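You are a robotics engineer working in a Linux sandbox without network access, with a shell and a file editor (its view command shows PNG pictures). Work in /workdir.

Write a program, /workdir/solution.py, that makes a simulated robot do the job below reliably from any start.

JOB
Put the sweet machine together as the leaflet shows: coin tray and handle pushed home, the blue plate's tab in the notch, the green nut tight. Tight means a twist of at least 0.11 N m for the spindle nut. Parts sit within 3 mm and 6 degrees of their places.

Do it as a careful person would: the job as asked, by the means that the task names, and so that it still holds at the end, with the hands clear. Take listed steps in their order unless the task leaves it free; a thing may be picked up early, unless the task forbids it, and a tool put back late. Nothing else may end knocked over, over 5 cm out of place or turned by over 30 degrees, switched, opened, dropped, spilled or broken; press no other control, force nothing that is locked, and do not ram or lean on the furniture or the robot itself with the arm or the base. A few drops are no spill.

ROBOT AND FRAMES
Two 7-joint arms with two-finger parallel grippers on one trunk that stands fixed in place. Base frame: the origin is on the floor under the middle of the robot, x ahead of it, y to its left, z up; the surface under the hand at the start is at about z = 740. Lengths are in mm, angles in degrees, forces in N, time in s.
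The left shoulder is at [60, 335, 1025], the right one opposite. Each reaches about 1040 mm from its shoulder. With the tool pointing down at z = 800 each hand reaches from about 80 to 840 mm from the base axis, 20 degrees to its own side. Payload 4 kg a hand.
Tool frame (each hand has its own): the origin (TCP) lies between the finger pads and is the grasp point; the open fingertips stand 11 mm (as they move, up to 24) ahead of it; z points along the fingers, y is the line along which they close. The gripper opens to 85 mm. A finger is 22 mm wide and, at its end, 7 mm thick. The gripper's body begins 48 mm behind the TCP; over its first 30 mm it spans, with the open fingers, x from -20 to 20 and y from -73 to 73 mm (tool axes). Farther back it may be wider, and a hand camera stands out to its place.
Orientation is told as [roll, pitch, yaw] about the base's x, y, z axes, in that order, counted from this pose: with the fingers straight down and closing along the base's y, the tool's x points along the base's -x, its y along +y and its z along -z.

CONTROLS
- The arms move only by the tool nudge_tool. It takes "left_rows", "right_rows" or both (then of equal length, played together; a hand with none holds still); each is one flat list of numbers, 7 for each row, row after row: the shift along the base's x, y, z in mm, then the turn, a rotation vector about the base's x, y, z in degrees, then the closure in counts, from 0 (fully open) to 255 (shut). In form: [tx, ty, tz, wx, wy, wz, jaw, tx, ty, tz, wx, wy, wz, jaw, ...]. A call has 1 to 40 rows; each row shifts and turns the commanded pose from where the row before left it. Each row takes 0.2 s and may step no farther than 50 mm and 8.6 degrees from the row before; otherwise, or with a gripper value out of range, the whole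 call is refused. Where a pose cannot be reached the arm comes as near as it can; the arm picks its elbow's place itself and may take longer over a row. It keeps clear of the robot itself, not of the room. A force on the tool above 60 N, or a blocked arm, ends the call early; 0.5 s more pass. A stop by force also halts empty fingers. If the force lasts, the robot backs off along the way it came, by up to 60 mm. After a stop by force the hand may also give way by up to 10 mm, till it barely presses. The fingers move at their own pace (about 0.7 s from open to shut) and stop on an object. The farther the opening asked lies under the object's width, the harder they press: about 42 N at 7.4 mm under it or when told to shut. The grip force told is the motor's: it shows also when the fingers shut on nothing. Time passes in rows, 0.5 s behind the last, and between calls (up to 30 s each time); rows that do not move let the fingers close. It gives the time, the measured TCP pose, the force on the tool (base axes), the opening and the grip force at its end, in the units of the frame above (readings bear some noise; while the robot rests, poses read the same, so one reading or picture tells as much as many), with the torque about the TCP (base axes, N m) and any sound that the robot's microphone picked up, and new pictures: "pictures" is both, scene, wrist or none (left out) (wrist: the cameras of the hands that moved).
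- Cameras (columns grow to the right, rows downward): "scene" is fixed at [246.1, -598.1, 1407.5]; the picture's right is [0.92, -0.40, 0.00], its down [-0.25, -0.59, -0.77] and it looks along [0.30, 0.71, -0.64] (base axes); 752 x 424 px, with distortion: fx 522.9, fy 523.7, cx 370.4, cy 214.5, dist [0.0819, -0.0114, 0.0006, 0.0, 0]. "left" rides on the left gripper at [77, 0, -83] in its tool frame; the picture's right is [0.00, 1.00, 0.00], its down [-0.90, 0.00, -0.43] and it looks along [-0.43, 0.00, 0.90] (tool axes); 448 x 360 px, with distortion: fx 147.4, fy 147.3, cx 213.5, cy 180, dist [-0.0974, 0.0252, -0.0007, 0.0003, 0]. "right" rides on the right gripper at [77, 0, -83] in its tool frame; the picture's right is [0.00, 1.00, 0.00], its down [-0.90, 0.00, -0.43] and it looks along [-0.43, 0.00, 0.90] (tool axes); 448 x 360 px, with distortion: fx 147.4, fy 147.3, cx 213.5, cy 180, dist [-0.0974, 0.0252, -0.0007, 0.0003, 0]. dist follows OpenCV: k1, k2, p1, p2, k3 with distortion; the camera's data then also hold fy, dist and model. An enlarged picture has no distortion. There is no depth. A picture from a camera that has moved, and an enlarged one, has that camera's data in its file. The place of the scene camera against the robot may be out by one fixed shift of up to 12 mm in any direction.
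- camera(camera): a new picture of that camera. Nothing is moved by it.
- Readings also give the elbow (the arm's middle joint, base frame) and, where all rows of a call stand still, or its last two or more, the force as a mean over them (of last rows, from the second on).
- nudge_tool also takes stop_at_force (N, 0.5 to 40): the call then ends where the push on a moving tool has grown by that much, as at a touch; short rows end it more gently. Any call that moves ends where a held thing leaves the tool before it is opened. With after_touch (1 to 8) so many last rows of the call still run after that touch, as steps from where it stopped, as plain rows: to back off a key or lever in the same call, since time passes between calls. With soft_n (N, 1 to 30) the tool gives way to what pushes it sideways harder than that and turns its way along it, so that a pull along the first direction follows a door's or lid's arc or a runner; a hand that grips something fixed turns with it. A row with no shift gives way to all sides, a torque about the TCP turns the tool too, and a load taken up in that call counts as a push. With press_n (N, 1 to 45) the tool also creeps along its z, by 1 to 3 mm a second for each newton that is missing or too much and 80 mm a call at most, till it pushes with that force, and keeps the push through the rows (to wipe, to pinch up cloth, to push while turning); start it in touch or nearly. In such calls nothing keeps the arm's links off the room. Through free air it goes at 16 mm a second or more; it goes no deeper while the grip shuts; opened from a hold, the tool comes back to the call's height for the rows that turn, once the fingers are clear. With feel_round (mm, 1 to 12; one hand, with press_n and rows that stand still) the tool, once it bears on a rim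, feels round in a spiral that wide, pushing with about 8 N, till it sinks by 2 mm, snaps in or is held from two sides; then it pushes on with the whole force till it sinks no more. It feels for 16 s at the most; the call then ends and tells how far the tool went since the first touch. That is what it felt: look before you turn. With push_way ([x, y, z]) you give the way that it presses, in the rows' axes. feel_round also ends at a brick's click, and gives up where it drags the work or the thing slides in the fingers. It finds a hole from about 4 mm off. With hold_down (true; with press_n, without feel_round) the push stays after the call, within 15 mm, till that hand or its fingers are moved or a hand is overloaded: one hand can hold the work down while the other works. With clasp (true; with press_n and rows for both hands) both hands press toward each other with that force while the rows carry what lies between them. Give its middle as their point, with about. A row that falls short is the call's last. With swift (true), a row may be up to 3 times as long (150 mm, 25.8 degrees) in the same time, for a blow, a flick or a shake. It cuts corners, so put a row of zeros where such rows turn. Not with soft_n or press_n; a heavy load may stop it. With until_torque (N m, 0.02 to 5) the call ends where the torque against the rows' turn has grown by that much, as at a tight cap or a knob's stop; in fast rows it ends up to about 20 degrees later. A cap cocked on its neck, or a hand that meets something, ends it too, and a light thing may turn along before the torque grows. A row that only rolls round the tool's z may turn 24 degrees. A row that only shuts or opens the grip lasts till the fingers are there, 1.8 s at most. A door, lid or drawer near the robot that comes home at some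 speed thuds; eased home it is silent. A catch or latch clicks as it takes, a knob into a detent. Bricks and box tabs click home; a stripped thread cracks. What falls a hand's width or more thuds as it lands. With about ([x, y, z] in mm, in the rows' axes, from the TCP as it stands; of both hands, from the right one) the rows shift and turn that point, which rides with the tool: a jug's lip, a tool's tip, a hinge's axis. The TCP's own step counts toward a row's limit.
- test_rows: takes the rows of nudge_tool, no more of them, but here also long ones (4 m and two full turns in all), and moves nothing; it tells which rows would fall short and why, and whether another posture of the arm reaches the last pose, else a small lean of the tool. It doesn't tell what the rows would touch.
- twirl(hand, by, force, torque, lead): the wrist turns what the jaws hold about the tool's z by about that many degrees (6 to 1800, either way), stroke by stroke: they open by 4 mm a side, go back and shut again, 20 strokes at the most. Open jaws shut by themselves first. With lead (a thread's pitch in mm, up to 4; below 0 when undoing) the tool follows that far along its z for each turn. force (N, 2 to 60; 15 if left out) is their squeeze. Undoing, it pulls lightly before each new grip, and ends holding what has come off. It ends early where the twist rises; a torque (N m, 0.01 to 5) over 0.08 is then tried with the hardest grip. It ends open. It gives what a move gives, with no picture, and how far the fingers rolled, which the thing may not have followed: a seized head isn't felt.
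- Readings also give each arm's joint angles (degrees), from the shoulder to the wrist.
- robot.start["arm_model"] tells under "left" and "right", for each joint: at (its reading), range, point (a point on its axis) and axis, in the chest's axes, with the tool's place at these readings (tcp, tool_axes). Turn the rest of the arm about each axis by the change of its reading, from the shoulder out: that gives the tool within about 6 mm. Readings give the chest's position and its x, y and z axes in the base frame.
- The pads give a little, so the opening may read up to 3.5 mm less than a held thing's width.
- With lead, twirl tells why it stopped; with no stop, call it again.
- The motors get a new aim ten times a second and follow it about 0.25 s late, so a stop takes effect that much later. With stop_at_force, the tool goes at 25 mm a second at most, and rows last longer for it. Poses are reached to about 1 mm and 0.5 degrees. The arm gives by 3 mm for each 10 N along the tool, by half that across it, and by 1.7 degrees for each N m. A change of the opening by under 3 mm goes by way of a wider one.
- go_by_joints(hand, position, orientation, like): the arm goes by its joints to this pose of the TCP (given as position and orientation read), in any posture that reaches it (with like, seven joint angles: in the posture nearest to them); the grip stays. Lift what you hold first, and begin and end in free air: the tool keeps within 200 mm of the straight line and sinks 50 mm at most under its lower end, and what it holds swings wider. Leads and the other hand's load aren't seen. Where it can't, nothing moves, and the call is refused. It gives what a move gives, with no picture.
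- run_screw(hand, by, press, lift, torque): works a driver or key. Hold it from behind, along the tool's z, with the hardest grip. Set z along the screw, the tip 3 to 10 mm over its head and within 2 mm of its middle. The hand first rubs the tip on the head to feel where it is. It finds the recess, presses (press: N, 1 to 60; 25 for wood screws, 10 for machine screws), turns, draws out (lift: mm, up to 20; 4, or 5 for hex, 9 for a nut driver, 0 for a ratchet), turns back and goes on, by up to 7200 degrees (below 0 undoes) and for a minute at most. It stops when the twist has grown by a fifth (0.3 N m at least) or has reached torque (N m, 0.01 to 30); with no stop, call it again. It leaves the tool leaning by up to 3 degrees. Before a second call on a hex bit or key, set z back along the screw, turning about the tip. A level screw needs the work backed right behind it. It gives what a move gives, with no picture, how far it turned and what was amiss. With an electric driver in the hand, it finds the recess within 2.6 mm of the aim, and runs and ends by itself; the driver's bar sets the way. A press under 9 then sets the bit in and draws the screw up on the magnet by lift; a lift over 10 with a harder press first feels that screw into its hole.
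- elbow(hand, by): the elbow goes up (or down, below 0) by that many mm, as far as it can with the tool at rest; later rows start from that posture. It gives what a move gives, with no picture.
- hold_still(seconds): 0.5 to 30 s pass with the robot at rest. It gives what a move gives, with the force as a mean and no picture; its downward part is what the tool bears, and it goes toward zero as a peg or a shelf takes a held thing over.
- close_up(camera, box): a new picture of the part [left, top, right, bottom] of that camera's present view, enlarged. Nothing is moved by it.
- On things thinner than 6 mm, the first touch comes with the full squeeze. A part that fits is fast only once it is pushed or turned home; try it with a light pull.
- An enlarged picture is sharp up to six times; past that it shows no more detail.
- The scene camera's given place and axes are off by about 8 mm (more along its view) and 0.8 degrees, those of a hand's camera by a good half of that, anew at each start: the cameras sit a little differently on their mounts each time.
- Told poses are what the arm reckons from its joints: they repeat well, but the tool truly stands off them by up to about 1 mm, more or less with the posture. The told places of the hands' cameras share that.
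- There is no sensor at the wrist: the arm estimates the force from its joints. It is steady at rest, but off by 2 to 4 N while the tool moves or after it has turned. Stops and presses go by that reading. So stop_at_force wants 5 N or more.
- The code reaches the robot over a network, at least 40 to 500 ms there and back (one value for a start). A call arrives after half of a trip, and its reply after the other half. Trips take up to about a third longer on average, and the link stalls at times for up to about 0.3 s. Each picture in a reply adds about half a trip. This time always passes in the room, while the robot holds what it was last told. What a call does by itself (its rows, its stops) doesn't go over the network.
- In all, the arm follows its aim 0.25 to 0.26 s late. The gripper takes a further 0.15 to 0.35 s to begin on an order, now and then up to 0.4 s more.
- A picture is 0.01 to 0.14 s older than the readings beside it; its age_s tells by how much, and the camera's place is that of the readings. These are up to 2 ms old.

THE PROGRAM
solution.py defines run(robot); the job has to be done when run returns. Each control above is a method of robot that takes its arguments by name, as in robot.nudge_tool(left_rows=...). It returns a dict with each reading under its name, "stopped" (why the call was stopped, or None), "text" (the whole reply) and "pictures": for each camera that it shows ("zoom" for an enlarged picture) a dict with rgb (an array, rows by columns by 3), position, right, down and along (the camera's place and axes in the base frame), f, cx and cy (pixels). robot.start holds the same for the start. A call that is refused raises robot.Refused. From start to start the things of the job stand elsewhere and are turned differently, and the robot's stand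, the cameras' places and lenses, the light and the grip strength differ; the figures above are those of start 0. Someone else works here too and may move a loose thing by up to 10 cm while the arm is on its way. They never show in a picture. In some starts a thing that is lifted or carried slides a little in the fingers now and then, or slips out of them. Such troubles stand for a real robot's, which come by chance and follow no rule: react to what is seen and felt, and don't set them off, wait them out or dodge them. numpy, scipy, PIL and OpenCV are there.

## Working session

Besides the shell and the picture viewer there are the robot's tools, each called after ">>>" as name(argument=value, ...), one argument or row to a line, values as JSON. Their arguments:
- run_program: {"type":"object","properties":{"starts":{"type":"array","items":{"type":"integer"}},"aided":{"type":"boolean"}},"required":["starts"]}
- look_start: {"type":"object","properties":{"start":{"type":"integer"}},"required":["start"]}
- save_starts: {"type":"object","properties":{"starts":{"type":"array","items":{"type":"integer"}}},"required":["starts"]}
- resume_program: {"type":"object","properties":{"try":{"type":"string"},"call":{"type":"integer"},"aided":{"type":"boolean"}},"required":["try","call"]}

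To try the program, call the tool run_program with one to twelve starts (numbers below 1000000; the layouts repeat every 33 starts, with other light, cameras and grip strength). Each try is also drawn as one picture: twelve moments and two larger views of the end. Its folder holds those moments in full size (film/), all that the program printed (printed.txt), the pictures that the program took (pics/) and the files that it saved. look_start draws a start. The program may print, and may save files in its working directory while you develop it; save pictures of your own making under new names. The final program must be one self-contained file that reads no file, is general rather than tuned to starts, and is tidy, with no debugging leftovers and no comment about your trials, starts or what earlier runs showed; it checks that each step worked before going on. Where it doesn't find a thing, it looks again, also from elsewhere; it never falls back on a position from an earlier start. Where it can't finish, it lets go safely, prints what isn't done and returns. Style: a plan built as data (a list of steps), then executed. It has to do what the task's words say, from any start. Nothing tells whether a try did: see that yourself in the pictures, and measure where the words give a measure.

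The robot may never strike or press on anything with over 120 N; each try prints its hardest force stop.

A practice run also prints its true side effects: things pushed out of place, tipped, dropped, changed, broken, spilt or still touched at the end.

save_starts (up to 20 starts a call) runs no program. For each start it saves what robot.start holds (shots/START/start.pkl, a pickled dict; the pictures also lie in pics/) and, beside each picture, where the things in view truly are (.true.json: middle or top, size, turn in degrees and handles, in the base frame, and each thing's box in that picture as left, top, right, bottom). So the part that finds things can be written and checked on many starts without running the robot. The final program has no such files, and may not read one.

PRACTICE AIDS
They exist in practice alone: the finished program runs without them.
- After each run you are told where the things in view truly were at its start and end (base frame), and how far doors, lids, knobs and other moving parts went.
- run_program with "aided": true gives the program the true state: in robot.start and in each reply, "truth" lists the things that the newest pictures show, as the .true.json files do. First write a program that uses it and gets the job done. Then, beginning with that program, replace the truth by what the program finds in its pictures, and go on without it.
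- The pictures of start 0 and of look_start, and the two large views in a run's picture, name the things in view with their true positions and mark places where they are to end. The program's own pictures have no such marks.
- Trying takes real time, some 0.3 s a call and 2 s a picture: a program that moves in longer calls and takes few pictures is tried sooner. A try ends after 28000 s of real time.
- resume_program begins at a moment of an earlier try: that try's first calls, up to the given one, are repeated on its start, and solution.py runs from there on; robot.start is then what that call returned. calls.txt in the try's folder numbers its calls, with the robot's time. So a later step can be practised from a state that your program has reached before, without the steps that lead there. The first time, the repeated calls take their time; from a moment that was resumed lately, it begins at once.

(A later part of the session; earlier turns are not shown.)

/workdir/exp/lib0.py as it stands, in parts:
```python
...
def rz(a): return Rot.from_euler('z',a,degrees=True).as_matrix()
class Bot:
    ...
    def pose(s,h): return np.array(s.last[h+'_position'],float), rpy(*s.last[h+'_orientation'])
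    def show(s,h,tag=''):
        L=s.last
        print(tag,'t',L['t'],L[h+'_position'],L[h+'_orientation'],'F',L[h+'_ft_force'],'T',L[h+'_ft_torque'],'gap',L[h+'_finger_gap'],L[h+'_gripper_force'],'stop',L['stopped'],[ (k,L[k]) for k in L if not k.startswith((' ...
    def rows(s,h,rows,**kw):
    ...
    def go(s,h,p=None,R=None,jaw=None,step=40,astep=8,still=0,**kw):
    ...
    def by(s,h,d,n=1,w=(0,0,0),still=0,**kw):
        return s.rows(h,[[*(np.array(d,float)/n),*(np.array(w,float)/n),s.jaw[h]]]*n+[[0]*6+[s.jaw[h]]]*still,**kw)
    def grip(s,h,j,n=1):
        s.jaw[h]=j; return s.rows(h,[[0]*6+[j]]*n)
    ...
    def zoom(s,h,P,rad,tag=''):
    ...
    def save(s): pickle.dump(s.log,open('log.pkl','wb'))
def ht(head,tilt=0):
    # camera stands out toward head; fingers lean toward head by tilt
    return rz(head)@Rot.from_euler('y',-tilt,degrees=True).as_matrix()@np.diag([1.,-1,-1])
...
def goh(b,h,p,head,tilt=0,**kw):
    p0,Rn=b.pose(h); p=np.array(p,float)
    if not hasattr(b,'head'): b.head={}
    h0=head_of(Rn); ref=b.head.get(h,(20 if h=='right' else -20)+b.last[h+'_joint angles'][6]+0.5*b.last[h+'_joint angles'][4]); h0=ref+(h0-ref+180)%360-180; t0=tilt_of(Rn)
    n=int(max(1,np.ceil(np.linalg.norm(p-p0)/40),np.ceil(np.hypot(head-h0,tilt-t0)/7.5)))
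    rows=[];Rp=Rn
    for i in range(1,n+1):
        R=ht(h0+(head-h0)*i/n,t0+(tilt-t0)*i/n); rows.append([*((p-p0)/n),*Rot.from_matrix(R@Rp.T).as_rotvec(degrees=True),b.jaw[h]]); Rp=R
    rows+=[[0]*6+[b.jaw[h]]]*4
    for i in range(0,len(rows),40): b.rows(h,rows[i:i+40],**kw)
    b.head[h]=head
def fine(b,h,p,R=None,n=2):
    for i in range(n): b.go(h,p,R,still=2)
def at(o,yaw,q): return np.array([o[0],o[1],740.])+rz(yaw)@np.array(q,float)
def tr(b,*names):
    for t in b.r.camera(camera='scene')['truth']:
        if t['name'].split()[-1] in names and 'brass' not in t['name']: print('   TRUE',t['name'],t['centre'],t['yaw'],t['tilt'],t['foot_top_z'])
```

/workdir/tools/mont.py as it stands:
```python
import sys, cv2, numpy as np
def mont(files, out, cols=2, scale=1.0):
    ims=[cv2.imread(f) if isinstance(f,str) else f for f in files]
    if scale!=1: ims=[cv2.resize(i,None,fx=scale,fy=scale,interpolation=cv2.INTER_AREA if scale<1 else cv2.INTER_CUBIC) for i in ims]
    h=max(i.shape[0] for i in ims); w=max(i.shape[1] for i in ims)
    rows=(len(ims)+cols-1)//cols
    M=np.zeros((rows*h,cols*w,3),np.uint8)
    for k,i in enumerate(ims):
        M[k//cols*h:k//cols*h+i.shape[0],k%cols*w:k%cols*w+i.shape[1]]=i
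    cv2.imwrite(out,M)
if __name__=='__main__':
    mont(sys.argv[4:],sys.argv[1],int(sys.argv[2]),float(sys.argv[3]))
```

View /workdir/tmp/a.png

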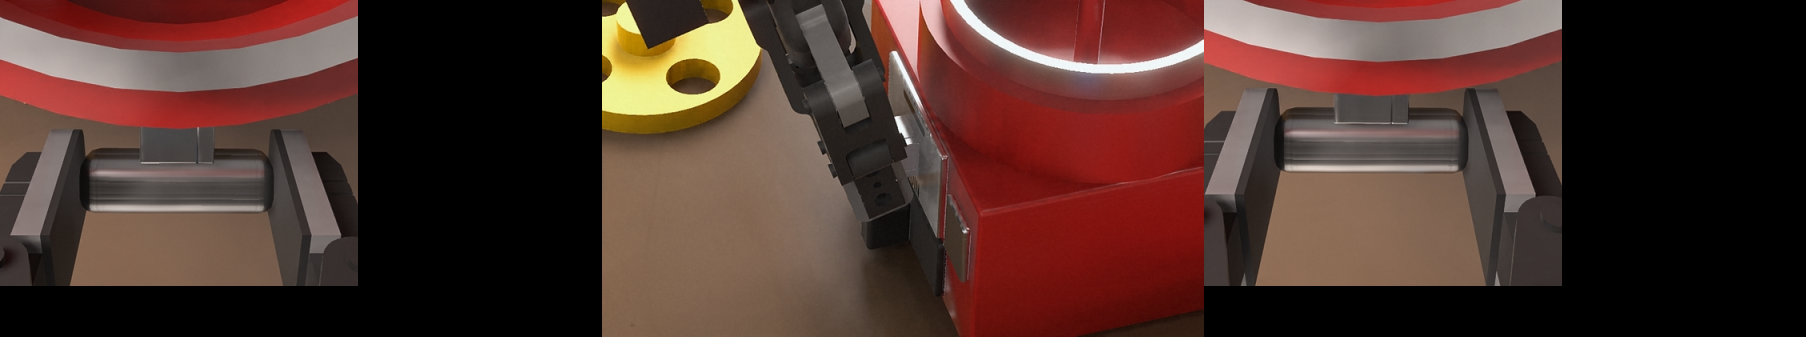

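```bash
cd /workdir && grep " 84.5" runs/015_start0/calls.txt; cat > exp/e11.py <<'EOF'
def run(robot):
    b=Bot(robot); t0=time.time()
    h='right'
    B=(617.15,-18.4); by=-97.66
    d=rz(by)@[0,1,0]
    def rel(z=0): return 'rel '+str((rz(-by)@(b.pose(h)[0]-at(B,by,[0,0,z]))).round(1))
    b.grip(h,90); b.by(h,-d*30+[0,0,60],n=4); tr(b,'handle','tray'); goh(b,h,[430,-200,950],0)
    for h,name,p,head,z,seat,h2 in (('left','gear',(385.5,124.4),-30,33.4,75,-30),('left','wheel',(512.4,133.4),-30,35.4,93,-30),('right','plate',(492.2,-197.35),-19.15,28.4,115,-7.66),('right','nut',(426.6,-206.75),-75.85+67.5,27,130,0)):
        b.jaw[h]=120
        if name=='plate': goh(b,'left',[400,300,1100],-30)
        goh(b,h,[*p,950],head); b.go(h,[*p,790]); fine(b,h,[*p,740+z],ht(head)); b.grip(h,255); b.show(h,name); b.by(h,[0,0,10],n=3); b.go(h,[*p,950]); goh(b,h,[*B,950],h2)
        fine(b,h,[*B,740+z+149],ht(h2),3); b.show(h,'over '+rel(z)); tr(b,name); b.zoom(h,[*B,885],45); b.zoom('scene',[*B,870],60)
        b.by(h,[0,0,-10],n=4,still=2); b.show(h,'on '+rel(z))
        if b.pose(h)[0][2]-740-z>142.5 and name!='nut':
            b.by(h,[0,0,0],n=5,press_n=8,feel_round=4); b.show(h,'feel '+rel(z))
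        b.by(h,[0,0,740+z+seat-5-b.pose(h)[0][2]],n=10,stop_at_force=10); b.show(h,'down '+rel(z)); tr(b,name,'base')
        if name=='nut': break
        b.grip(h,160); b.go(h,[*B,950],still=2); tr(b,name); b.zoom(h,[*B,855],60)
    b.zoom('scene',[*B,880],40)
    for i in range(5):
        b.by(h,[0,0,0],w=[0,0,-30],n=4,press_n=6); b.show(h,'turn '+rel(z)); tr(b,'nut')
    b.save(); print(time.time()-t0)
EOF
cat exp/lib0.py exp/e11.py > solution.py
```

```text
62 84.5 s nudge_tool
63 84.5 s camera
```

>>> resume_program(
  try="015_start0",
  call=62,
  aided=true,
)

```text
start 0: the program ran to its end; ended at 192 s after 100 calls; force stops 0; side effects: sweets nut is still touched; picture: runs/016_start0/film.png
truly, at the start (base frame, mm): sweet machine base middle [608.0, -18.0, 813.0], turned -98.0 degrees; coin tray middle [410.0, -74.0, 753.0], turned -112.0 degrees; wing handle middle [452.0, 34.0, 748.0], turned -26.0 degrees; drive gear middle [385.0, 124.0, 749.0], turned -126.0 degrees; pocket wheel middle [512.0, 133.0, 751.0], turned -75.0 degrees; cover plate middle [510.0, -204.0, 747.0], turned -109.0 degrees; sweet machine globe middle [656.0, 162.0, 790.0], turned -91.0 degrees; sweet machine lid middle [636.0, -172.0, 761.0], turned -178.0 degrees; spindle nut middle [427.0, -208.0, 748.0], turned -76.0 degrees; square post middle [540.0, 280.0, 841.0], turned -90.0 degrees; square post middle [620.0, 280.0, 841.0], turned -90.0 degrees; brass thumb nut middle [435.0, 250.0, 748.0], turned 90.0 degrees; brass thumb nut middle [400.0, 310.0, 748.0], turned 90.0 degrees; post block middle [580.0, 280.0, 754.0], turned -90.0 degrees; small soy sauce bottle middle [585.0, -360.0, 801.0], turned 3.0 degrees; peg hook middle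 [467.0, 451.0, 769.0], turned -90.0 degrees
truly, at the end (base frame, mm): sweet machine base middle [608.0, -18.0, 813.0], turned -98.0 degrees; coin tray middle [586.0, -13.0, 758.0], turned -98.0 degrees; wing handle middle [538.0, -8.0, 792.0], turned -98.0 degrees; drive gear middle [385.0, 124.0, 749.0], turned -126.0 degrees; pocket wheel middle [512.0, 133.0, 751.0], turned -75.0 degrees; cover plate middle [519.0, -161.0, 745.0], turned -32.0 degrees; sweet machine globe middle [656.0, 162.0, 790.0], turned -91.0 degrees; sweet machine lid middle [636.0, -172.0, 761.0], turned -178.0 degrees; spindle nut middle [617.0, -19.0, 885.0], turned 143.0 degrees; brass thumb nut middle [435.0, 250.0, 748.0], turned 90.0 degrees; square post middle [540.0, 280.0, 841.0], turned -90.0 degrees; sweet machine leaflet middle [849.0, -16.0, 953.0], turned -90.0 degrees; brass thumb nut middle [400.0, 310.0, 748.0], turned 90.0 degrees; post block middle [580.0, 280.0, 754.0], turned -90.0 degrees; square post middle [620.0, 280.0, 841.0], turned -90.0 degrees; peg hook middle [467.0, 451.0, 769.0], turned -90.0 degrees
 much as was asked; the commanded pose now lies on the row's line, as far along as the tool got")]
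   TRUE sweet machine base [608.0, -18.0, 813.0] -98.0 0 [740.0, 885.0]
   TRUE cover plate [519.0, -161.0, 745.0] -32.0 164 [729.0, 762.0]
   TRUE cover plate [519.0, -161.0, 745.0] -32.0 164 [729.0, 762.0]
nut t 172.1 [426.9, -206.6, 766.4] [0.1, -0.1, 171.7] F [0.6, 0.1, -1.1] T [0.07, 0.17, -0.05] gap 27.6 41.5 stop None []
over rel [ -0.2  -0.2 149.1] t 181.1 [617.0, -18.2, 916.1] [0.1, 0.1, 179.9] F [-1.0, 0.0, -0.4] T [-0.04, -0.12, -0.07] gap 27.6 41.7 stop None []
   TRUE spindle nut [617.0, -18.0, 898.0] -68.0 0 [889.0, 906.0]
on rel [ 1.000e-01 -0.000e+00  1.384e+02] t 183.1 [617.1, -18.5, 905.4] [0.1, 0.1, 179.9] F [1.6, -0.3, -0.3] T [0.02, 0.31, -0.07] gap 27.6 41.7 stop None []
down rel [  0.7   0.  137.3] t 184.9 [617.1, -19.1, 904.3] [0.0, 0.1, 179.9] F [-1.4, -1.2, -0.1] T [0.11, -0.16, -0.06] gap 27.6 41.6 stop stopped in row 6 (right hand): the force on the tool changed by as much as was asked; the commanded pose now lies on the row's line, as far along as the tool got [('stopped in row 6 (right hand)', "the force on the tool changed by as much as was asked; the commanded pose now lies on the row's line, as far along as the tool got")]
   TRUE sweet machine base [608.0, -18.0, 813.0] -98.0 0 [740.0, 885.0]
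   TRUE spindle nut [617.0, -19.0, 886.0] -68.0 0 [878.0, 894.0]
turn rel [6.000e-01 1.000e-01 1.372e+02] t 186.4 [617.2, -19.0, 904.2] [0.0, 0.1, 150.2] F [-3.3, -3.1, 5.9] T [-0.09, 0.0, 0.1] gap 27.6 41.9 stop None []
   TRUE spindle nut [617.0, -19.0, 886.0] -98.0 0 [878.0, 894.0]
turn rel [5.000e-01 1.000e-01 1.371e+02] t 187.8 [617.2, -18.9, 904.1] [0.0, 0.1, 120.2] F [-3.3, -3.2, 6.0] T [-0.1, 0.13, 0.1] gap 27.6 42.3 stop None []
   TRUE spindle nut [617.0, -19.0, 886.0] -128.0 0 [878.0, 894.0]
turn rel [  0.5   0.2 137. ] t 189.2 [617.3, -18.9, 904.0] [0.0, 0.2, 90.1] F [-3.9, -4.0, 6.0] T [0.0, 0.04, 0.07] gap 27.6 41.9 stop None []
   TRUE spindle nut [617.0, -19.0, 886.0] -158.0 0 [878.0, 894.0]
turn rel [  0.5   0.3 136.9] t 190.6 [617.4, -18.9, 903.9] [0.0, 0.2, 60.3] F [-1.9, -3.3, 5.5] T [-0.04, 0.28, 0.21] gap 27.6 41.7 stop None []
   TRUE spindle nut [617.0, -19.0, 885.0] 173.0 0 [877.0, 894.0]
turn rel [  0.6   0.3 136.8] t 192.0 [617.4, -19.0, 903.8] [-0.1, 0.2, 30.3] F [-1.9, -4.2, 6.4] T [-0.05, 0.2, 0.22] gap 27.6 41.7 stop None []
   TRUE spindle nut [617.0, -19.0, 885.0] 143.0 0 [877.0, 893.0]
77.00316596031189
```

```bash
cd /workdir && cut -c1-200 runs/016_start0/printed.txt | head -36;  python3 tools/mont.py tmp/a.png 4 .6 runs/016_start0/pics/*zoom*.png
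```

```text
   TRUE coin tray [586.0, -13.0, 758.0] -98.0 0 [745.0, 771.0]
   TRUE wing handle [538.0, -8.0, 792.0] -97.0 4 [784.0, 801.0]
gear t 99.2 [384.8, 124.9, 787.2] [0.2, -0.1, -103.2] F [-1.8, 6.7, -1.6] T [-0.95, -0.44, 0.05] gap 0.0 33.7 stop None []
over rel [-110.6 -250.3  176.3] t 104.8 [383.8, 124.6, 949.7] [0.4, -0.2, -102.7] F [-1.3, 6.1, -0.5] T [-0.96, -0.27, -0.05] gap 0.0 34.0 stop None [('left hand out of reach, approached as far as the
   TRUE drive gear [385.0, 124.0, 749.0] -126.0 0 [740.0, 758.0]
on rel [-110.3 -250.2  166.4] t 107.0 [383.9, 124.3, 939.8] [0.4, -0.2, -102.7] F [-0.6, 6.2, 0.3] T [-0.82, -0.17, 0.12] gap 0.0 33.7 stop None []
feel rel [-110.3 -249.8   86.4] t 119.5 [384.3, 124.2, 859.8] [0.4, -0.2, -102.7] F [-1.1, 5.6, -1.5] T [-0.9, -0.25, 0.12] gap 0.0 33.8 stop None []
down rel [-110.1 -249.9   69.6] t 122.0 [384.2, 124.0, 843.0] [0.4, -0.2, -102.7] F [1.0, 1.1, 1.0] T [-0.04, 0.17, 0.06] gap 0.0 34.2 stop None []
   TRUE sweet machine base [608.0, -18.0, 813.0] -98.0 0 [740.0, 885.0]
   TRUE drive gear [385.0, 124.0, 749.0] -126.0 0 [740.0, 758.0]
   TRUE drive gear [385.0, 124.0, 749.0] -126.0 0 [740.0, 758.0]
wheel t 129.7 [394.2, 116.2, 848.5] [0.7, 0.1, -103.2] F [0.2, 1.2, 0.3] T [-0.11, 0.03, -0.02] gap 0.0 31.0 stop None []
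over rel [-103.3 -238.2   85.2] t 134.5 [394.8, 115.7, 860.6] [1.1, 0.3, -103.2] F [0.2, 1.8, 0.4] T [-0.12, -0.02, -0.2] gap 0.0 30.4 stop None [('left hand out of reach, approached as far as the arm
   TRUE pocket wheel [512.0, 133.0, 751.0] -75.0 0 [740.0, 762.0]
on rel [-103.  -238.    74.8] t 136.5 [395.0, 115.4, 850.2] [1.1, 0.3, -103.2] F [0.7, 1.8, 0.9] T [-0.23, 0.09, -0.01] gap 0.0 31.3 stop None []
down rel [-103.6 -237.6   88.2] t 139.0 [395.5, 115.9, 863.6] [1.1, 0.3, -103.2] F [-0.7, -0.9, -2.1] T [0.18, -0.13, -0.16] gap 0.0 31.5 stop None []
   TRUE sweet machine base [608.0, -18.0, 813.0] -98.0 0 [740.0, 885.0]
   TRUE pocket wheel [512.0, 133.0, 751.0] -75.0 0 [740.0, 762.0]
   TRUE pocket wheel [512.0, 133.0, 751.0] -75.0 0 [740.0, 762.0]
plate t 149.3 [492.1, -197.8, 768.0] [-0.1, 0.0, 160.6] F [-3.4, 0.2, 0.9] T [0.14, -0.57, 0.12] gap 22.1 42.0 stop None []
over rel [ -0.2  -0.7 149.1] t 157.3 [616.5, -18.1, 917.5] [0.1, -0.2, 172.2] F [-2.7, 0.5, 1.2] T [0.01, -0.56, 0.11] gap 0.0 33.9 stop None []
   TRUE cover plate [519.0, -161.0, 745.0] -32.0 164 [729.0, 762.0]
on rel [ -0.5  -0.3 140.8] t 159.3 [616.9, -17.9, 909.2] [0.1, -0.1, 172.2] F [-2.0, 1.1, 4.0] T [-0.14, -0.52, 0.2] gap 0.0 33.4 stop None []
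down rel [ -0.3  -0.4 140.8] t 160.7 [616.8, -18.1, 909.2] [0.2, -0.2, 172.2] F [0.5, -0.1, 0.1] T [-0.05, 0.16, 0.03] gap 0.0 33.9 stop stopped in row 4 (right hand): the force on the tool changed by
   TRUE sweet machine base [608.0, -18.0, 813.0] -98.0 0 [740.0, 885.0]
   TRUE cover plate [519.0, -161.0, 745.0] -32.0 164 [729.0, 762.0]
   TRUE cover plate [519.0, -161.0, 745.0] -32.0 164 [729.0, 762.0]
nut t 172.1 [426.9, -206.6, 766.4] [0.1, -0.1, 171.7] F [0.6, 0.1, -1.1] T [0.07, 0.17, -0.05] gap 27.6 41.5 stop None []
over rel [ -0.2  -0.2 149.1] t 181.1 [617.0, -18.2, 916.1] [0.1, 0.1, 179.9] F [-1.0, 0.0, -0.4] T [-0.04, -0.12, -0.07] gap 27.6 41.7 stop None []
   TRUE spindle nut [617.0, -18.0, 898.0] -68.0 0 [889.0, 906.0]
on rel [ 1.000e-01 -0.000e+00  1.384e+02] t 183.1 [617.1, -18.5, 905.4] [0.1, 0.1, 179.9] F [1.6, -0.3, -0.3] T [0.02, 0.31, -0.07] gap 27.6 41.7 stop None []
down rel [  0.7   0.  137.3] t 184.9 [617.1, -19.1, 904.3] [0.0, 0.1, 179.9] F [-1.4, -1.2, -0.1] T [0.11, -0.16, -0.06] gap 27.6 41.6 stop stopped in row 6 (right hand): the force on the tool changed
   TRUE sweet machine base [608.0, -18.0, 813.0] -98.0 0 [740.0, 885.0]
   TRUE spindle nut [617.0, -19.0, 886.0] -68.0 0 [878.0, 894.0]
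turn rel [6.000e-01 1.000e-01 1.372e+02] t 186.4 [617.2, -19.0, 904.2] [0.0, 0.1, 150.2] F [-3.3, -3.1, 5.9] T [-0.09, 0.0, 0.1] gap 27.6 41.9 stop None []
   TRUE spindle nut [617.0, -19.0, 886.0] -98.0 0 [878.0, 894.0]
```

View /workdir/tmp/a.png

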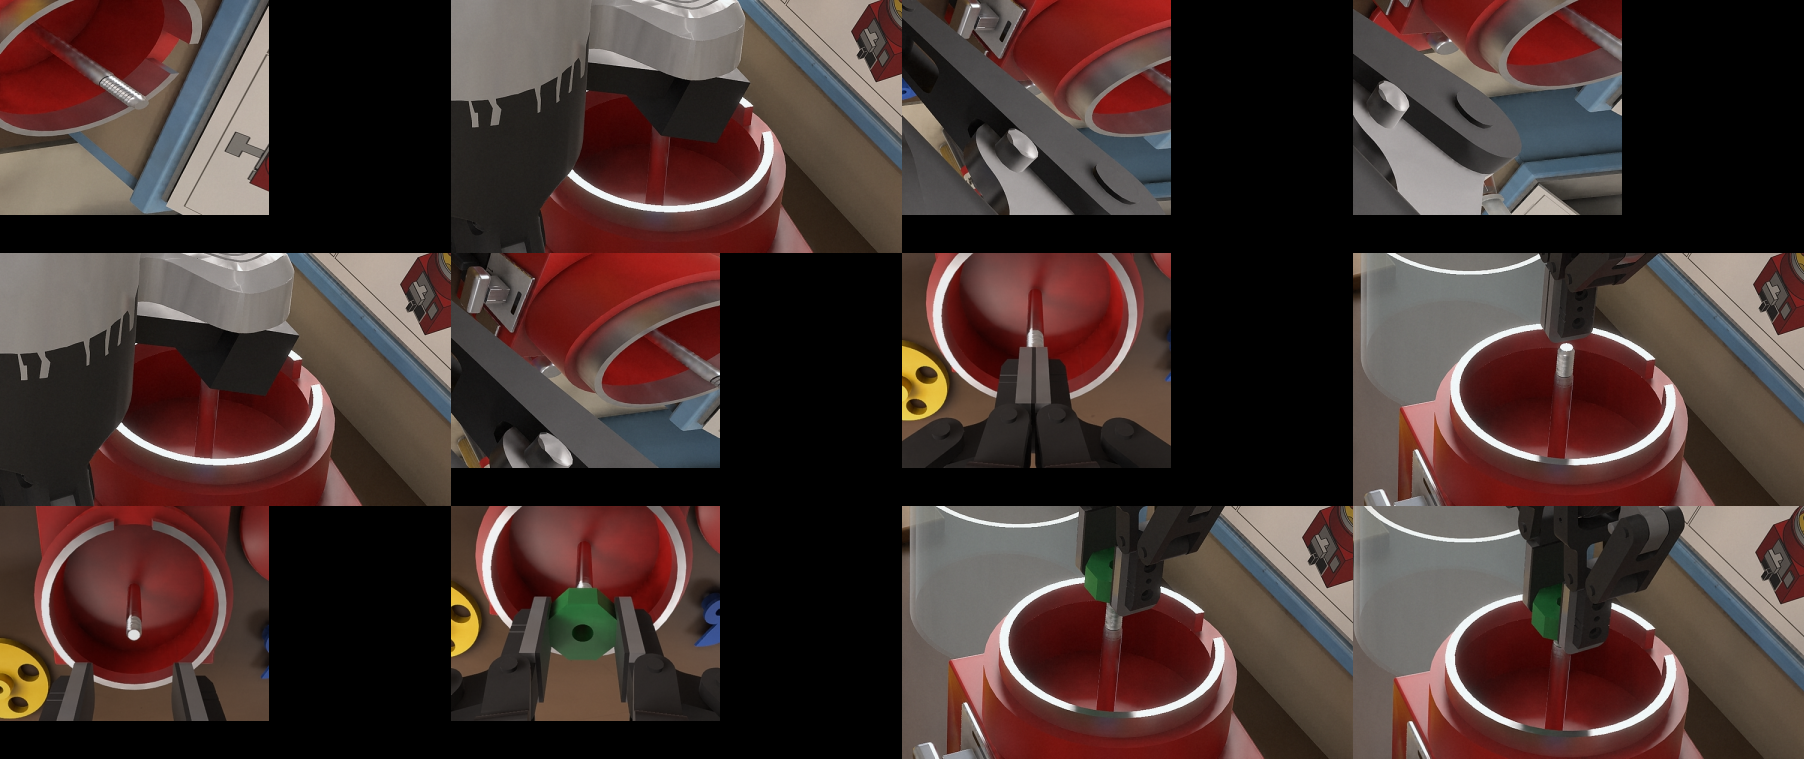

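```bash
cd /workdir && grep -A8 " 149.3" runs/016_start0/calls.txt; cat > exp/e12.py <<'EOF'
def run(robot):
    b=Bot(robot); t0=time.time()
    h='right'
    p=b.pose(h)[0]
    b.zoom(h,p-[0,0,20],55); b.zoom('scene',p-[0,0,15],45); tr(b,'plate')
    b.by(h,[0,0,10],n=3); b.show(h); b.zoom(h,p-[0,0,10],55); b.zoom('scene',p-[0,0,15],45); tr(b,'plate')
    b.go(h,[p[0],p[1],950]); b.show(h); tr(b,'plate'); b.zoom('scene',p+[0,0,80],145); b.zoom(h,p,100)
EOF
cat exp/lib0.py exp/e12.py > solution.py
```

```text
117 149.3 s nudge_tool
118 150.4 s nudge_tool
119 152.1 s nudge_tool
120 153.1 s nudge_tool
121 155.0 s nudge_tool
122 156.1 s nudge_tool
123 157.3 s nudge_tool
124 157.3 s camera
125 157.4 s camera
```

>>> resume_program(
  try="016_start0",
  call=117,
  aided=true,
)

```text
start 0: the program ran to its end; ended at 153 s after 13 calls; force stops 0; side effects: sweets cover is still touched; picture: runs/017_start0/film.png
truly, at the start (base frame, mm): sweet machine base middle [608.0, -18.0, 813.0], turned -98.0 degrees; coin tray middle [410.0, -74.0, 753.0], turned -112.0 degrees; wing handle middle [452.0, 34.0, 748.0], turned -26.0 degrees; drive gear middle [385.0, 124.0, 749.0], turned -126.0 degrees; pocket wheel middle [512.0, 133.0, 751.0], turned -75.0 degrees; cover plate middle [510.0, -204.0, 747.0], turned -109.0 degrees; sweet machine globe middle [656.0, 162.0, 790.0], turned -91.0 degrees; sweet machine lid middle [636.0, -172.0, 761.0], turned -178.0 degrees; spindle nut middle [427.0, -208.0, 748.0], turned -76.0 degrees; square post middle [540.0, 280.0, 841.0], turned -90.0 degrees; square post middle [620.0, 280.0, 841.0], turned -90.0 degrees; brass thumb nut middle [435.0, 250.0, 748.0], turned 90.0 degrees; brass thumb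 nut middle [400.0, 310.0, 748.0], turned 90.0 degrees; post block middle [580.0, 280.0, 754.0], turned -90.0 degrees; small soy sauce bottle middle [585.0, -360.0, 801.0], turned 3.0 degrees; peg hook middle [467.0, 451.0, 769.0], turned -90.0 degrees
truly, at the end (base frame, mm): sweet machine base middle [608.0, -18.0, 813.0], turned -98.0 degrees; coin tray middle [586.0, -13.0, 758.0], turned -98.0 degrees; wing handle middle [538.0, -8.0, 792.0], turned -97.0 degrees; drive gear middle [385.0, 124.0, 749.0], turned -126.0 degrees; pocket wheel middle [512.0, 133.0, 751.0], turned -75.0 degrees; cover plate middle [509.0, -204.0, 930.0], turned -109.0 degrees; sweet machine globe middle [656.0, 162.0, 790.0], turned -91.0 degrees; sweet machine lid middle [636.0, -172.0, 761.0], turned -178.0 degrees; spindle nut middle [427.0, -208.0, 748.0], turned -76.0 degrees; brass thumb nut middle [435.0, 250.0, 748.0], turned 90.0 degrees; square post middle [540.0, 280.0, 841.0], turned -90.0 degrees; brass thumb nut middle [400.0, 310.0, 748.0], turned 90.0 degrees; small soy sauce bottle middle [585.0, -360.0, 801.0], turned 3.0 degrees; bottle cap middle [482.0, -380.0, 749.0], turned 90.0 degrees; post block middle [580.0, 280.0, 754.0], turned -90.0 degrees; square post middle [620.0, 280.0, 841.0], turned -90.0 degrees
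   TRUE cover plate [510.0, -204.0, 747.0] -109.0 0 [740.0, 755.0]
 t 150.8 [492.4, -197.6, 777.9] [-0.1, 0.0, 160.6] F [-2.2, 1.4, -0.6] T [-0.06, -0.36, 0.15] gap 22.1 41.8 stop None []
   TRUE cover plate [510.0, -204.0, 757.0] -109.0 0 [750.0, 765.0]
 t 152.6 [491.3, -197.9, 950.6] [-0.1, 0.0, 160.6] F [-2.6, 1.6, 0.1] T [-0.16, -0.52, 0.07] gap 22.1 41.9 stop None []
   TRUE cover plate [509.0, -204.0, 930.0] -109.0 0 [923.0, 938.0]
```

```bash
cd /workdir && python3 tools/mont.py tmp/a.png 3 .8 runs/017_start0/pics/*zoom*.png
```

```text
(no output)
```

View /workdir/tmp/a.png

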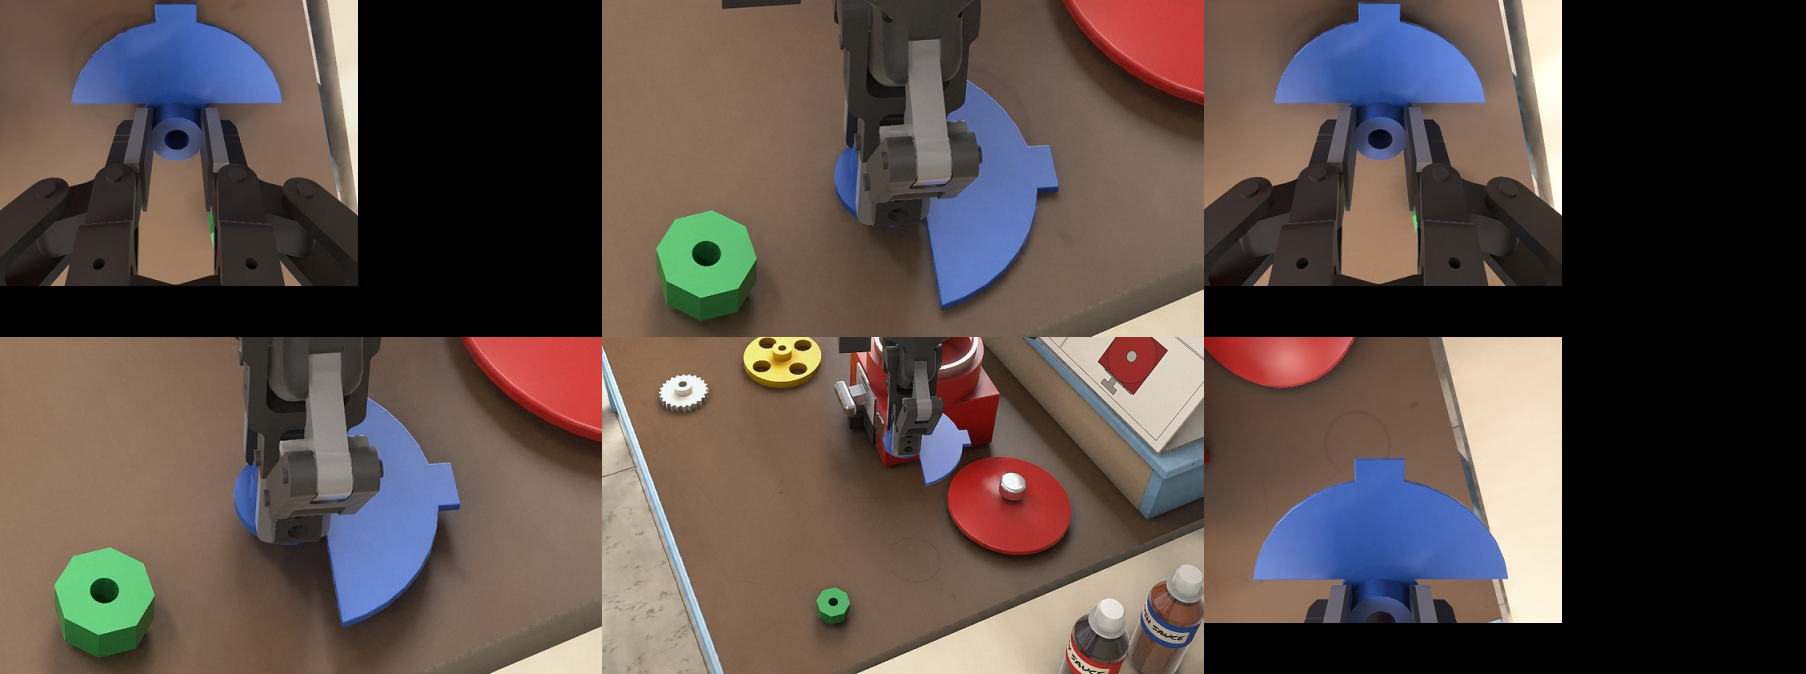

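```bash
cd /workdir && python3 - <<'EOF'
s=open('exp/lib0.py').read()
s=s.replace("(20 if h=='right' else -20)+b.last[h+'_joint angles'][6]+0.5*b.last[h+'_joint angles'][4]","(1 if h=='right' else -1)*(20+b.last[h+'_joint angles'][6]+0.5*b.last[h+'_joint angles'][4])")
s=s.replace("'stop',L['stopped'],[ (k,L[k]) for k in L if not k.startswith((","'stop',(L['stopped'] or '')[:110],[ (k,L[k]) for k in L if not k.startswith(('stopped',")
open('exp/lib0.py','w').write(s)
s=open('exp/e11.py').read()
s=s[:s.index("    for i in range(5):")]+"""    for i in range(4):
        b.last=robot.twirl(hand=h,by=1800,force=15,torque=0.17,lead=1.25); b.show(h,'twirl '+rel(z)); print(b.last['text'][-420:]); tr(b,'nut','plate','base')
        if b.last['stopped']: break
    b.zoom('scene',[*B,870],50)
    b.save(); print(time.time()-t0)
"""
open('exp/e11.py','w').write(s)
EOF
cat exp/lib0.py exp/e11.py > solution.py
```

```text
(no output)
```

>>> resume_program(
  try="015_start0",
  call=62,
  aided=true,
)

```text
start 0: the program ran to its end; ended at 373 s after 96 calls; force stops 0; side effects: none; picture: runs/018_start0/film.png
truly, at the start (base frame, mm): sweet machine base middle [608.0, -18.0, 813.0], turned -98.0 degrees; coin tray middle [410.0, -74.0, 753.0], turned -112.0 degrees; wing handle middle [452.0, 34.0, 748.0], turned -26.0 degrees; drive gear middle [385.0, 124.0, 749.0], turned -126.0 degrees; pocket wheel middle [512.0, 133.0, 751.0], turned -75.0 degrees; cover plate middle [510.0, -204.0, 747.0], turned -109.0 degrees; sweet machine globe middle [656.0, 162.0, 790.0], turned -91.0 degrees; sweet machine lid middle [636.0, -172.0, 761.0], turned -178.0 degrees; spindle nut middle [427.0, -208.0, 748.0], turned -76.0 degrees; square post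 middle [540.0, 280.0, 841.0], turned -90.0 degrees; square post middle [620.0, 280.0, 841.0], turned -90.0 degrees; brass thumb nut middle [435.0, 250.0, 748.0], turned 90.0 degrees; brass thumb nut middle [400.0, 310.0, 748.0], turned 90.0 degrees; post block middle [580.0, 280.0, 754.0], turned -90.0 degrees; small soy sauce bottle middle [585.0, -360.0, 801.0], turned 3.0 degrees; peg hook middle [467.0, 451.0, 769.0], turned -90.0 degrees
truly, at the end (base frame, mm): sweet machine base middle [608.0, -18.0, 813.0], turned -98.0 degrees; coin tray middle [586.0, -13.0, 758.0], turned -98.0 degrees; wing handle middle [538.0, -8.0, 792.0], turned -97.0 degrees; drive gear middle [617.0, -18.0, 824.0], turned -127.0 degrees; pocket wheel middle [618.0, -18.0, 844.0], turned -80.0 degrees; cover plate middle [634.0, -25.0, 864.0], turned -110.0 degrees; sweet machine globe middle [656.0, 162.0, 790.0], turned -91.0 degrees; sweet machine lid middle [636.0, -172.0, 761.0], turned -178.0 degrees; spindle nut middle [617.0, -19.0, 878.0], turned -45.0 degrees; sweet machine leaflet middle [849.0, -16.0, 953.0], turned -90.0 degrees; square post middle [540.0, 280.0, 841.0], turned -90.0 degrees; square post middle [620.0, 280.0, 841.0], turned -90.0 degrees; post block middle [580.0, 280.0, 754.0], turned -90.0 degrees; brass thumb nut middle [400.0, 310.0, 748.0], turned 90.0 degrees; brass thumb nut middle [435.0, 250.0, 748.0], turned 90.0 degrees; small soy sauce bottle middle [585.0, -360.0, 801.0], turned 3.0 degrees
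rl rel [  0.4   0.  132.1] t 253.5 [617.1, -18.8, 899.1] [-0.3, -0.1, 40.0] F [0.8, 0.6, 1.4] T [-0.26, 0.09, -0.02] gap 41.5 0.1 stop  [('fingers rolled', 860.0), ('strokes', 6)]
ientation: [-0.3, -0.1, 40.0]
right_ft_force: [0.8, 0.6, 1.4]
right_mean force: [0.84, 0.35, 1.58]
right_ft_torque: [-0.26, 0.09, -0.02]
right_finger_gap: 41.5
right_gripper_force: 0.1
right_joint angles: [39.1, 53.2, 25.8, 52.3, -20.6, 78.1, -158.5]
right_elbow: [326.0, -120.9, 1274.8]
chest position: [0.0, -0.1, 1024.7]
chest axes: [[1.0, 0.0, 0.0], [0.0, 1.0, 0.0], [0.0, 0.0, 1.0]]
fingers rolled: 860.0
strokes: 6
   TRUE sweet machine base [608.0, -18.0, 813.0] -98.0 0 [740.0, 885.0]
   TRUE cover plate [635.0, -23.0, 864.0] -105.0 4 [854.0, 875.0]
   TRUE spindle nut [617.0, -19.0, 883.0] 153.0 0 [875.0, 891.0]
twirl rel [ -0.    1.  130.6] t 313.9 [618.1, -18.5, 897.6] [-0.4, 0.3, 40.0] F [0.9, -0.6, 3.8] T [-0.05, 0.19, -0.02] gap 41.5 0.0 stop  [('fingers rolled', 720.0), ('strokes', 5)]
entation: [-0.4, 0.3, 40.0]
right_ft_force: [0.9, -0.6, 3.8]
right_mean force: [0.55, -1.19, 2.89]
right_ft_torque: [-0.05, 0.19, -0.02]
right_finger_gap: 41.5
right_gripper_force: 0.0
right_joint angles: [39.9, 54.0, 28.3, 51.6, -22.5, 79.0, -157.7]
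right_elbow: [326.0, -114.9, 1270.0]
chest position: [0.0, -0.1, 1024.7]
chest axes: [[1.0, 0.0, 0.0], [0.0, 1.0, 0.0], [0.0, 0.0, 1.0]]
fingers rolled: 720.0
strokes: 5
   TRUE sweet machine base [608.0, -18.0, 813.0] -98.0 0 [740.0, 885.0]
   TRUE cover plate [635.0, -23.0, 864.0] -104.0 4 [854.0, 875.0]
   TRUE spindle nut [617.0, -19.0, 880.0] 153.0 0 [872.0, 888.0]
twirl rel [1.500e+00 1.000e-01 1.291e+02] t 372.7 [617.0, -19.9, 896.1] [0.8, -0.2, 65.8] F [1.6, -0.2, 2.0] T [-0.08, 0.21, -0.02] gap 42.0 0.1 stop the twist at the wrist rose to the torque asked for [('fingers rolled', 512.0), ('strokes', 5)]
right_mean force: [1.81, -0.25, 1.88]
right_ft_torque: [-0.08, 0.21, -0.02]
right_finger_gap: 42.0
right_gripper_force: 0.1
right_joint angles: [37.4, 53.3, 23.1, 51.9, -19.5, 78.3, -133.0]
right_elbow: [333.0, -129.0, 1273.9]
chest position: [0.0, -0.1, 1024.7]
chest axes: [[1.0, 0.0, 0.0], [0.0, 1.0, 0.0], [0.0, 0.0, 1.0]]
fingers rolled: 512.0
strokes: 5
stopped: the twist at the wrist rose to the torque asked for
   TRUE sweet machine base [608.0, -18.0, 813.0] -98.0 0 [740.0, 885.0]
   TRUE cover plate [634.0, -25.0, 864.0] -110.0 4 [854.0, 874.0]
   TRUE spindle nut [617.0, -19.0, 878.0] -45.0 0 [870.0, 887.0]
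250.41289639472961
```

```bash
cd /workdir && cut -c1-200 runs/018_start0/printed.txt | head -46;  python3 tools/mont.py tmp/a.png 4 .6 runs/018_start0/pics/*zoom*.png
```

```text
   TRUE coin tray [586.0, -13.0, 758.0] -98.0 0 [745.0, 771.0]
   TRUE wing handle [538.0, -8.0, 792.0] -97.0 4 [784.0, 801.0]
gear t 101.0 [385.4, 123.6, 773.9] [0.0, 0.0, 149.9] F [-0.5, -7.1, 1.1] T [1.17, 0.2, -0.02] gap 21.6 42.3 stop  []
over rel [ 1.000e-01 -8.000e-01  1.494e+02] t 109.9 [616.3, -18.4, 922.8] [0.0, 0.0, 149.9] F [0.5, -8.4, 0.2] T [1.4, 0.27, -0.15] gap 21.6 41.2 stop  []
   TRUE drive gear [617.0, -18.0, 898.0] -126.0 0 [889.0, 907.0]
on rel [  0.4  -0.9 139.3] t 112.0 [616.2, -18.7, 912.7] [0.0, 0.0, 149.9] F [0.6, -9.1, 1.9] T [1.53, 0.23, -0.01] gap 21.6 41.7 stop  []
down rel [ 0.7 -0.6 75. ] t 115.3 [616.5, -19.0, 848.4] [0.0, 0.0, 149.9] F [-2.0, 1.8, 6.3] T [-0.08, 0.11, 0.02] gap 21.6 42.0 stop  []
   TRUE sweet machine base [608.0, -18.0, 813.0] -98.0 0 [740.0, 885.0]
   TRUE drive gear [617.0, -18.0, 824.0] -126.0 0 [815.0, 833.0]
   TRUE drive gear [617.0, -18.0, 824.0] -126.0 0 [815.0, 833.0]
wheel t 126.3 [512.5, 133.2, 775.6] [0.0, 0.0, 150.4] F [-0.7, 1.6, -0.8] T [-0.14, 0.08, -0.09] gap 24.0 41.8 stop  []
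over rel [  0.8   0.2 149.8] t 134.9 [617.2, -19.2, 925.2] [0.4, 0.5, 149.8] F [-2.1, 2.1, -1.3] T [-0.3, -0.19, -0.2] gap 24.0 41.7 stop  []
   TRUE pocket wheel [618.0, -19.0, 901.0] -79.0 1 [889.0, 912.0]
on rel [  0.6  -0.3 139.4] t 136.9 [616.8, -19.0, 914.8] [0.4, 0.5, 149.8] F [0.1, 1.6, 0.6] T [-0.26, 0.12, 0.04] gap 24.0 42.1 stop  []
down rel [ 0.7  0.  92.9] t 139.4 [617.1, -19.1, 868.3] [0.3, 0.5, 149.9] F [-1.1, 0.3, 4.7] T [0.11, 0.12, -0.03] gap 24.0 41.8 stop  []
   TRUE sweet machine base [608.0, -18.0, 813.0] -98.0 0 [740.0, 885.0]
   TRUE pocket wheel [618.0, -19.0, 844.0] -79.0 0 [833.0, 855.0]
   TRUE pocket wheel [618.0, -19.0, 844.0] -79.0 0 [833.0, 855.0]
plate t 153.4 [492.5, -198.2, 768.1] [0.0, 0.2, 161.0] F [-2.4, 0.0, 0.5] T [0.06, -0.37, 0.16] gap 22.1 41.4 stop  []
over rel [-1.000e-01  1.000e-01  1.491e+02] t 162.2 [617.3, -18.3, 917.5] [0.2, 0.2, 172.3] F [-0.1, 2.3, 0.8] T [-0.3, -0.04, 0.08] gap 21.6 41.7 stop  []
   TRUE cover plate [635.0, -23.0, 897.0] -104.0 3 [887.0, 906.0]
on rel [  0.7  -0.5 138.7] t 164.2 [616.6, -19.0, 907.1] [0.2, 0.1, 172.3] F [-0.8, 1.7, 1.5] T [-0.23, -0.21, 0.08] gap 21.6 42.0 stop  []
down rel [ -0.2   0.5 114.9] t 166.8 [617.7, -18.3, 883.3] [0.3, 0.7, 172.4] F [-2.0, -2.9, 6.5] T [0.09, -0.23, 0.1] gap 21.6 42.2 stop  []
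   TRUE sweet machine base [608.0, -18.0, 813.0] -98.0 0 [740.0, 885.0]
   TRUE cover plate [635.0, -23.0, 864.0] -105.0 3 [855.0, 874.0]
   TRUE cover plate [635.0, -23.0, 864.0] -105.0 4 [854.0, 874.0]
nut t 178.1 [427.3, -206.9, 766.8] [0.1, -0.1, 171.9] F [-2.1, -2.6, -1.4] T [0.37, -0.27, 0.0] gap 27.6 41.4 stop  []
over rel [8.000e-01 1.000e-01 1.489e+02] t 187.0 [617.1, -19.2, 915.9] [0.0, 0.1, -179.7] F [-1.9, -0.5, -2.9] T [-0.06, -0.19, -0.03] gap 27.6 41.7 stop  []
   TRUE spindle nut [617.0, -19.0, 901.0] -67.0 1 [893.0, 909.0]
on rel [8.000e-01 1.000e-01 1.393e+02] t 189.0 [617.1, -19.2, 906.3] [0.0, 0.1, -179.6] F [-0.3, -1.1, -2.2] T [0.12, 0.06, 0.08] gap 27.6 41.5 stop  []
down rel [  0.5   0.4 134.3] t 191.4 [617.5, -19.0, 901.3] [0.1, 0.0, -179.6] F [-0.8, 0.9, 2.1] T [-0.15, -0.11, 0.03] gap 27.6 41.5 stop stopped in row 9 (right hand): the force on the tool changed 
   TRUE sweet machine base [608.0, -18.0, 813.0] -98.0 0 [740.0, 885.0]
   TRUE spindle nut [617.0, -19.0, 886.0] -67.0 0 [878.0, 894.0]
twirl rel [  0.4   0.  132.1] t 253.5 [617.1, -18.8, 899.1] [-0.3, -0.1, 40.0] F [0.8, 0.6, 1.4] T [-0.26, 0.09, -0.02] gap 41.5 0.1 stop  [('fingers rolled', 860.0), ('strokes', 6)]
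ientation: [-0.3, -0.1, 40.0]
right_ft_force: [0.8, 0.6, 1.4]
right_mean force: [0.84, 0.35, 1.58]
right_ft_torque: [-0.26, 0.09, -0.02]
right_finger_gap: 41.5
right_gripper_force: 0.1
right_joint angles: [39.1, 53.2, 25.8, 52.3, -20.6, 78.1, -158.5]
right_elbow: [326.0, -120.9, 1274.8]
chest position: [0.0, -0.1, 1024.7]
chest axes: [[1.0, 0.0, 0.0], [0.0, 1.0, 0.0], [0.0, 0.0, 1.0]]
fingers rolled: 860.0
strokes: 6
```

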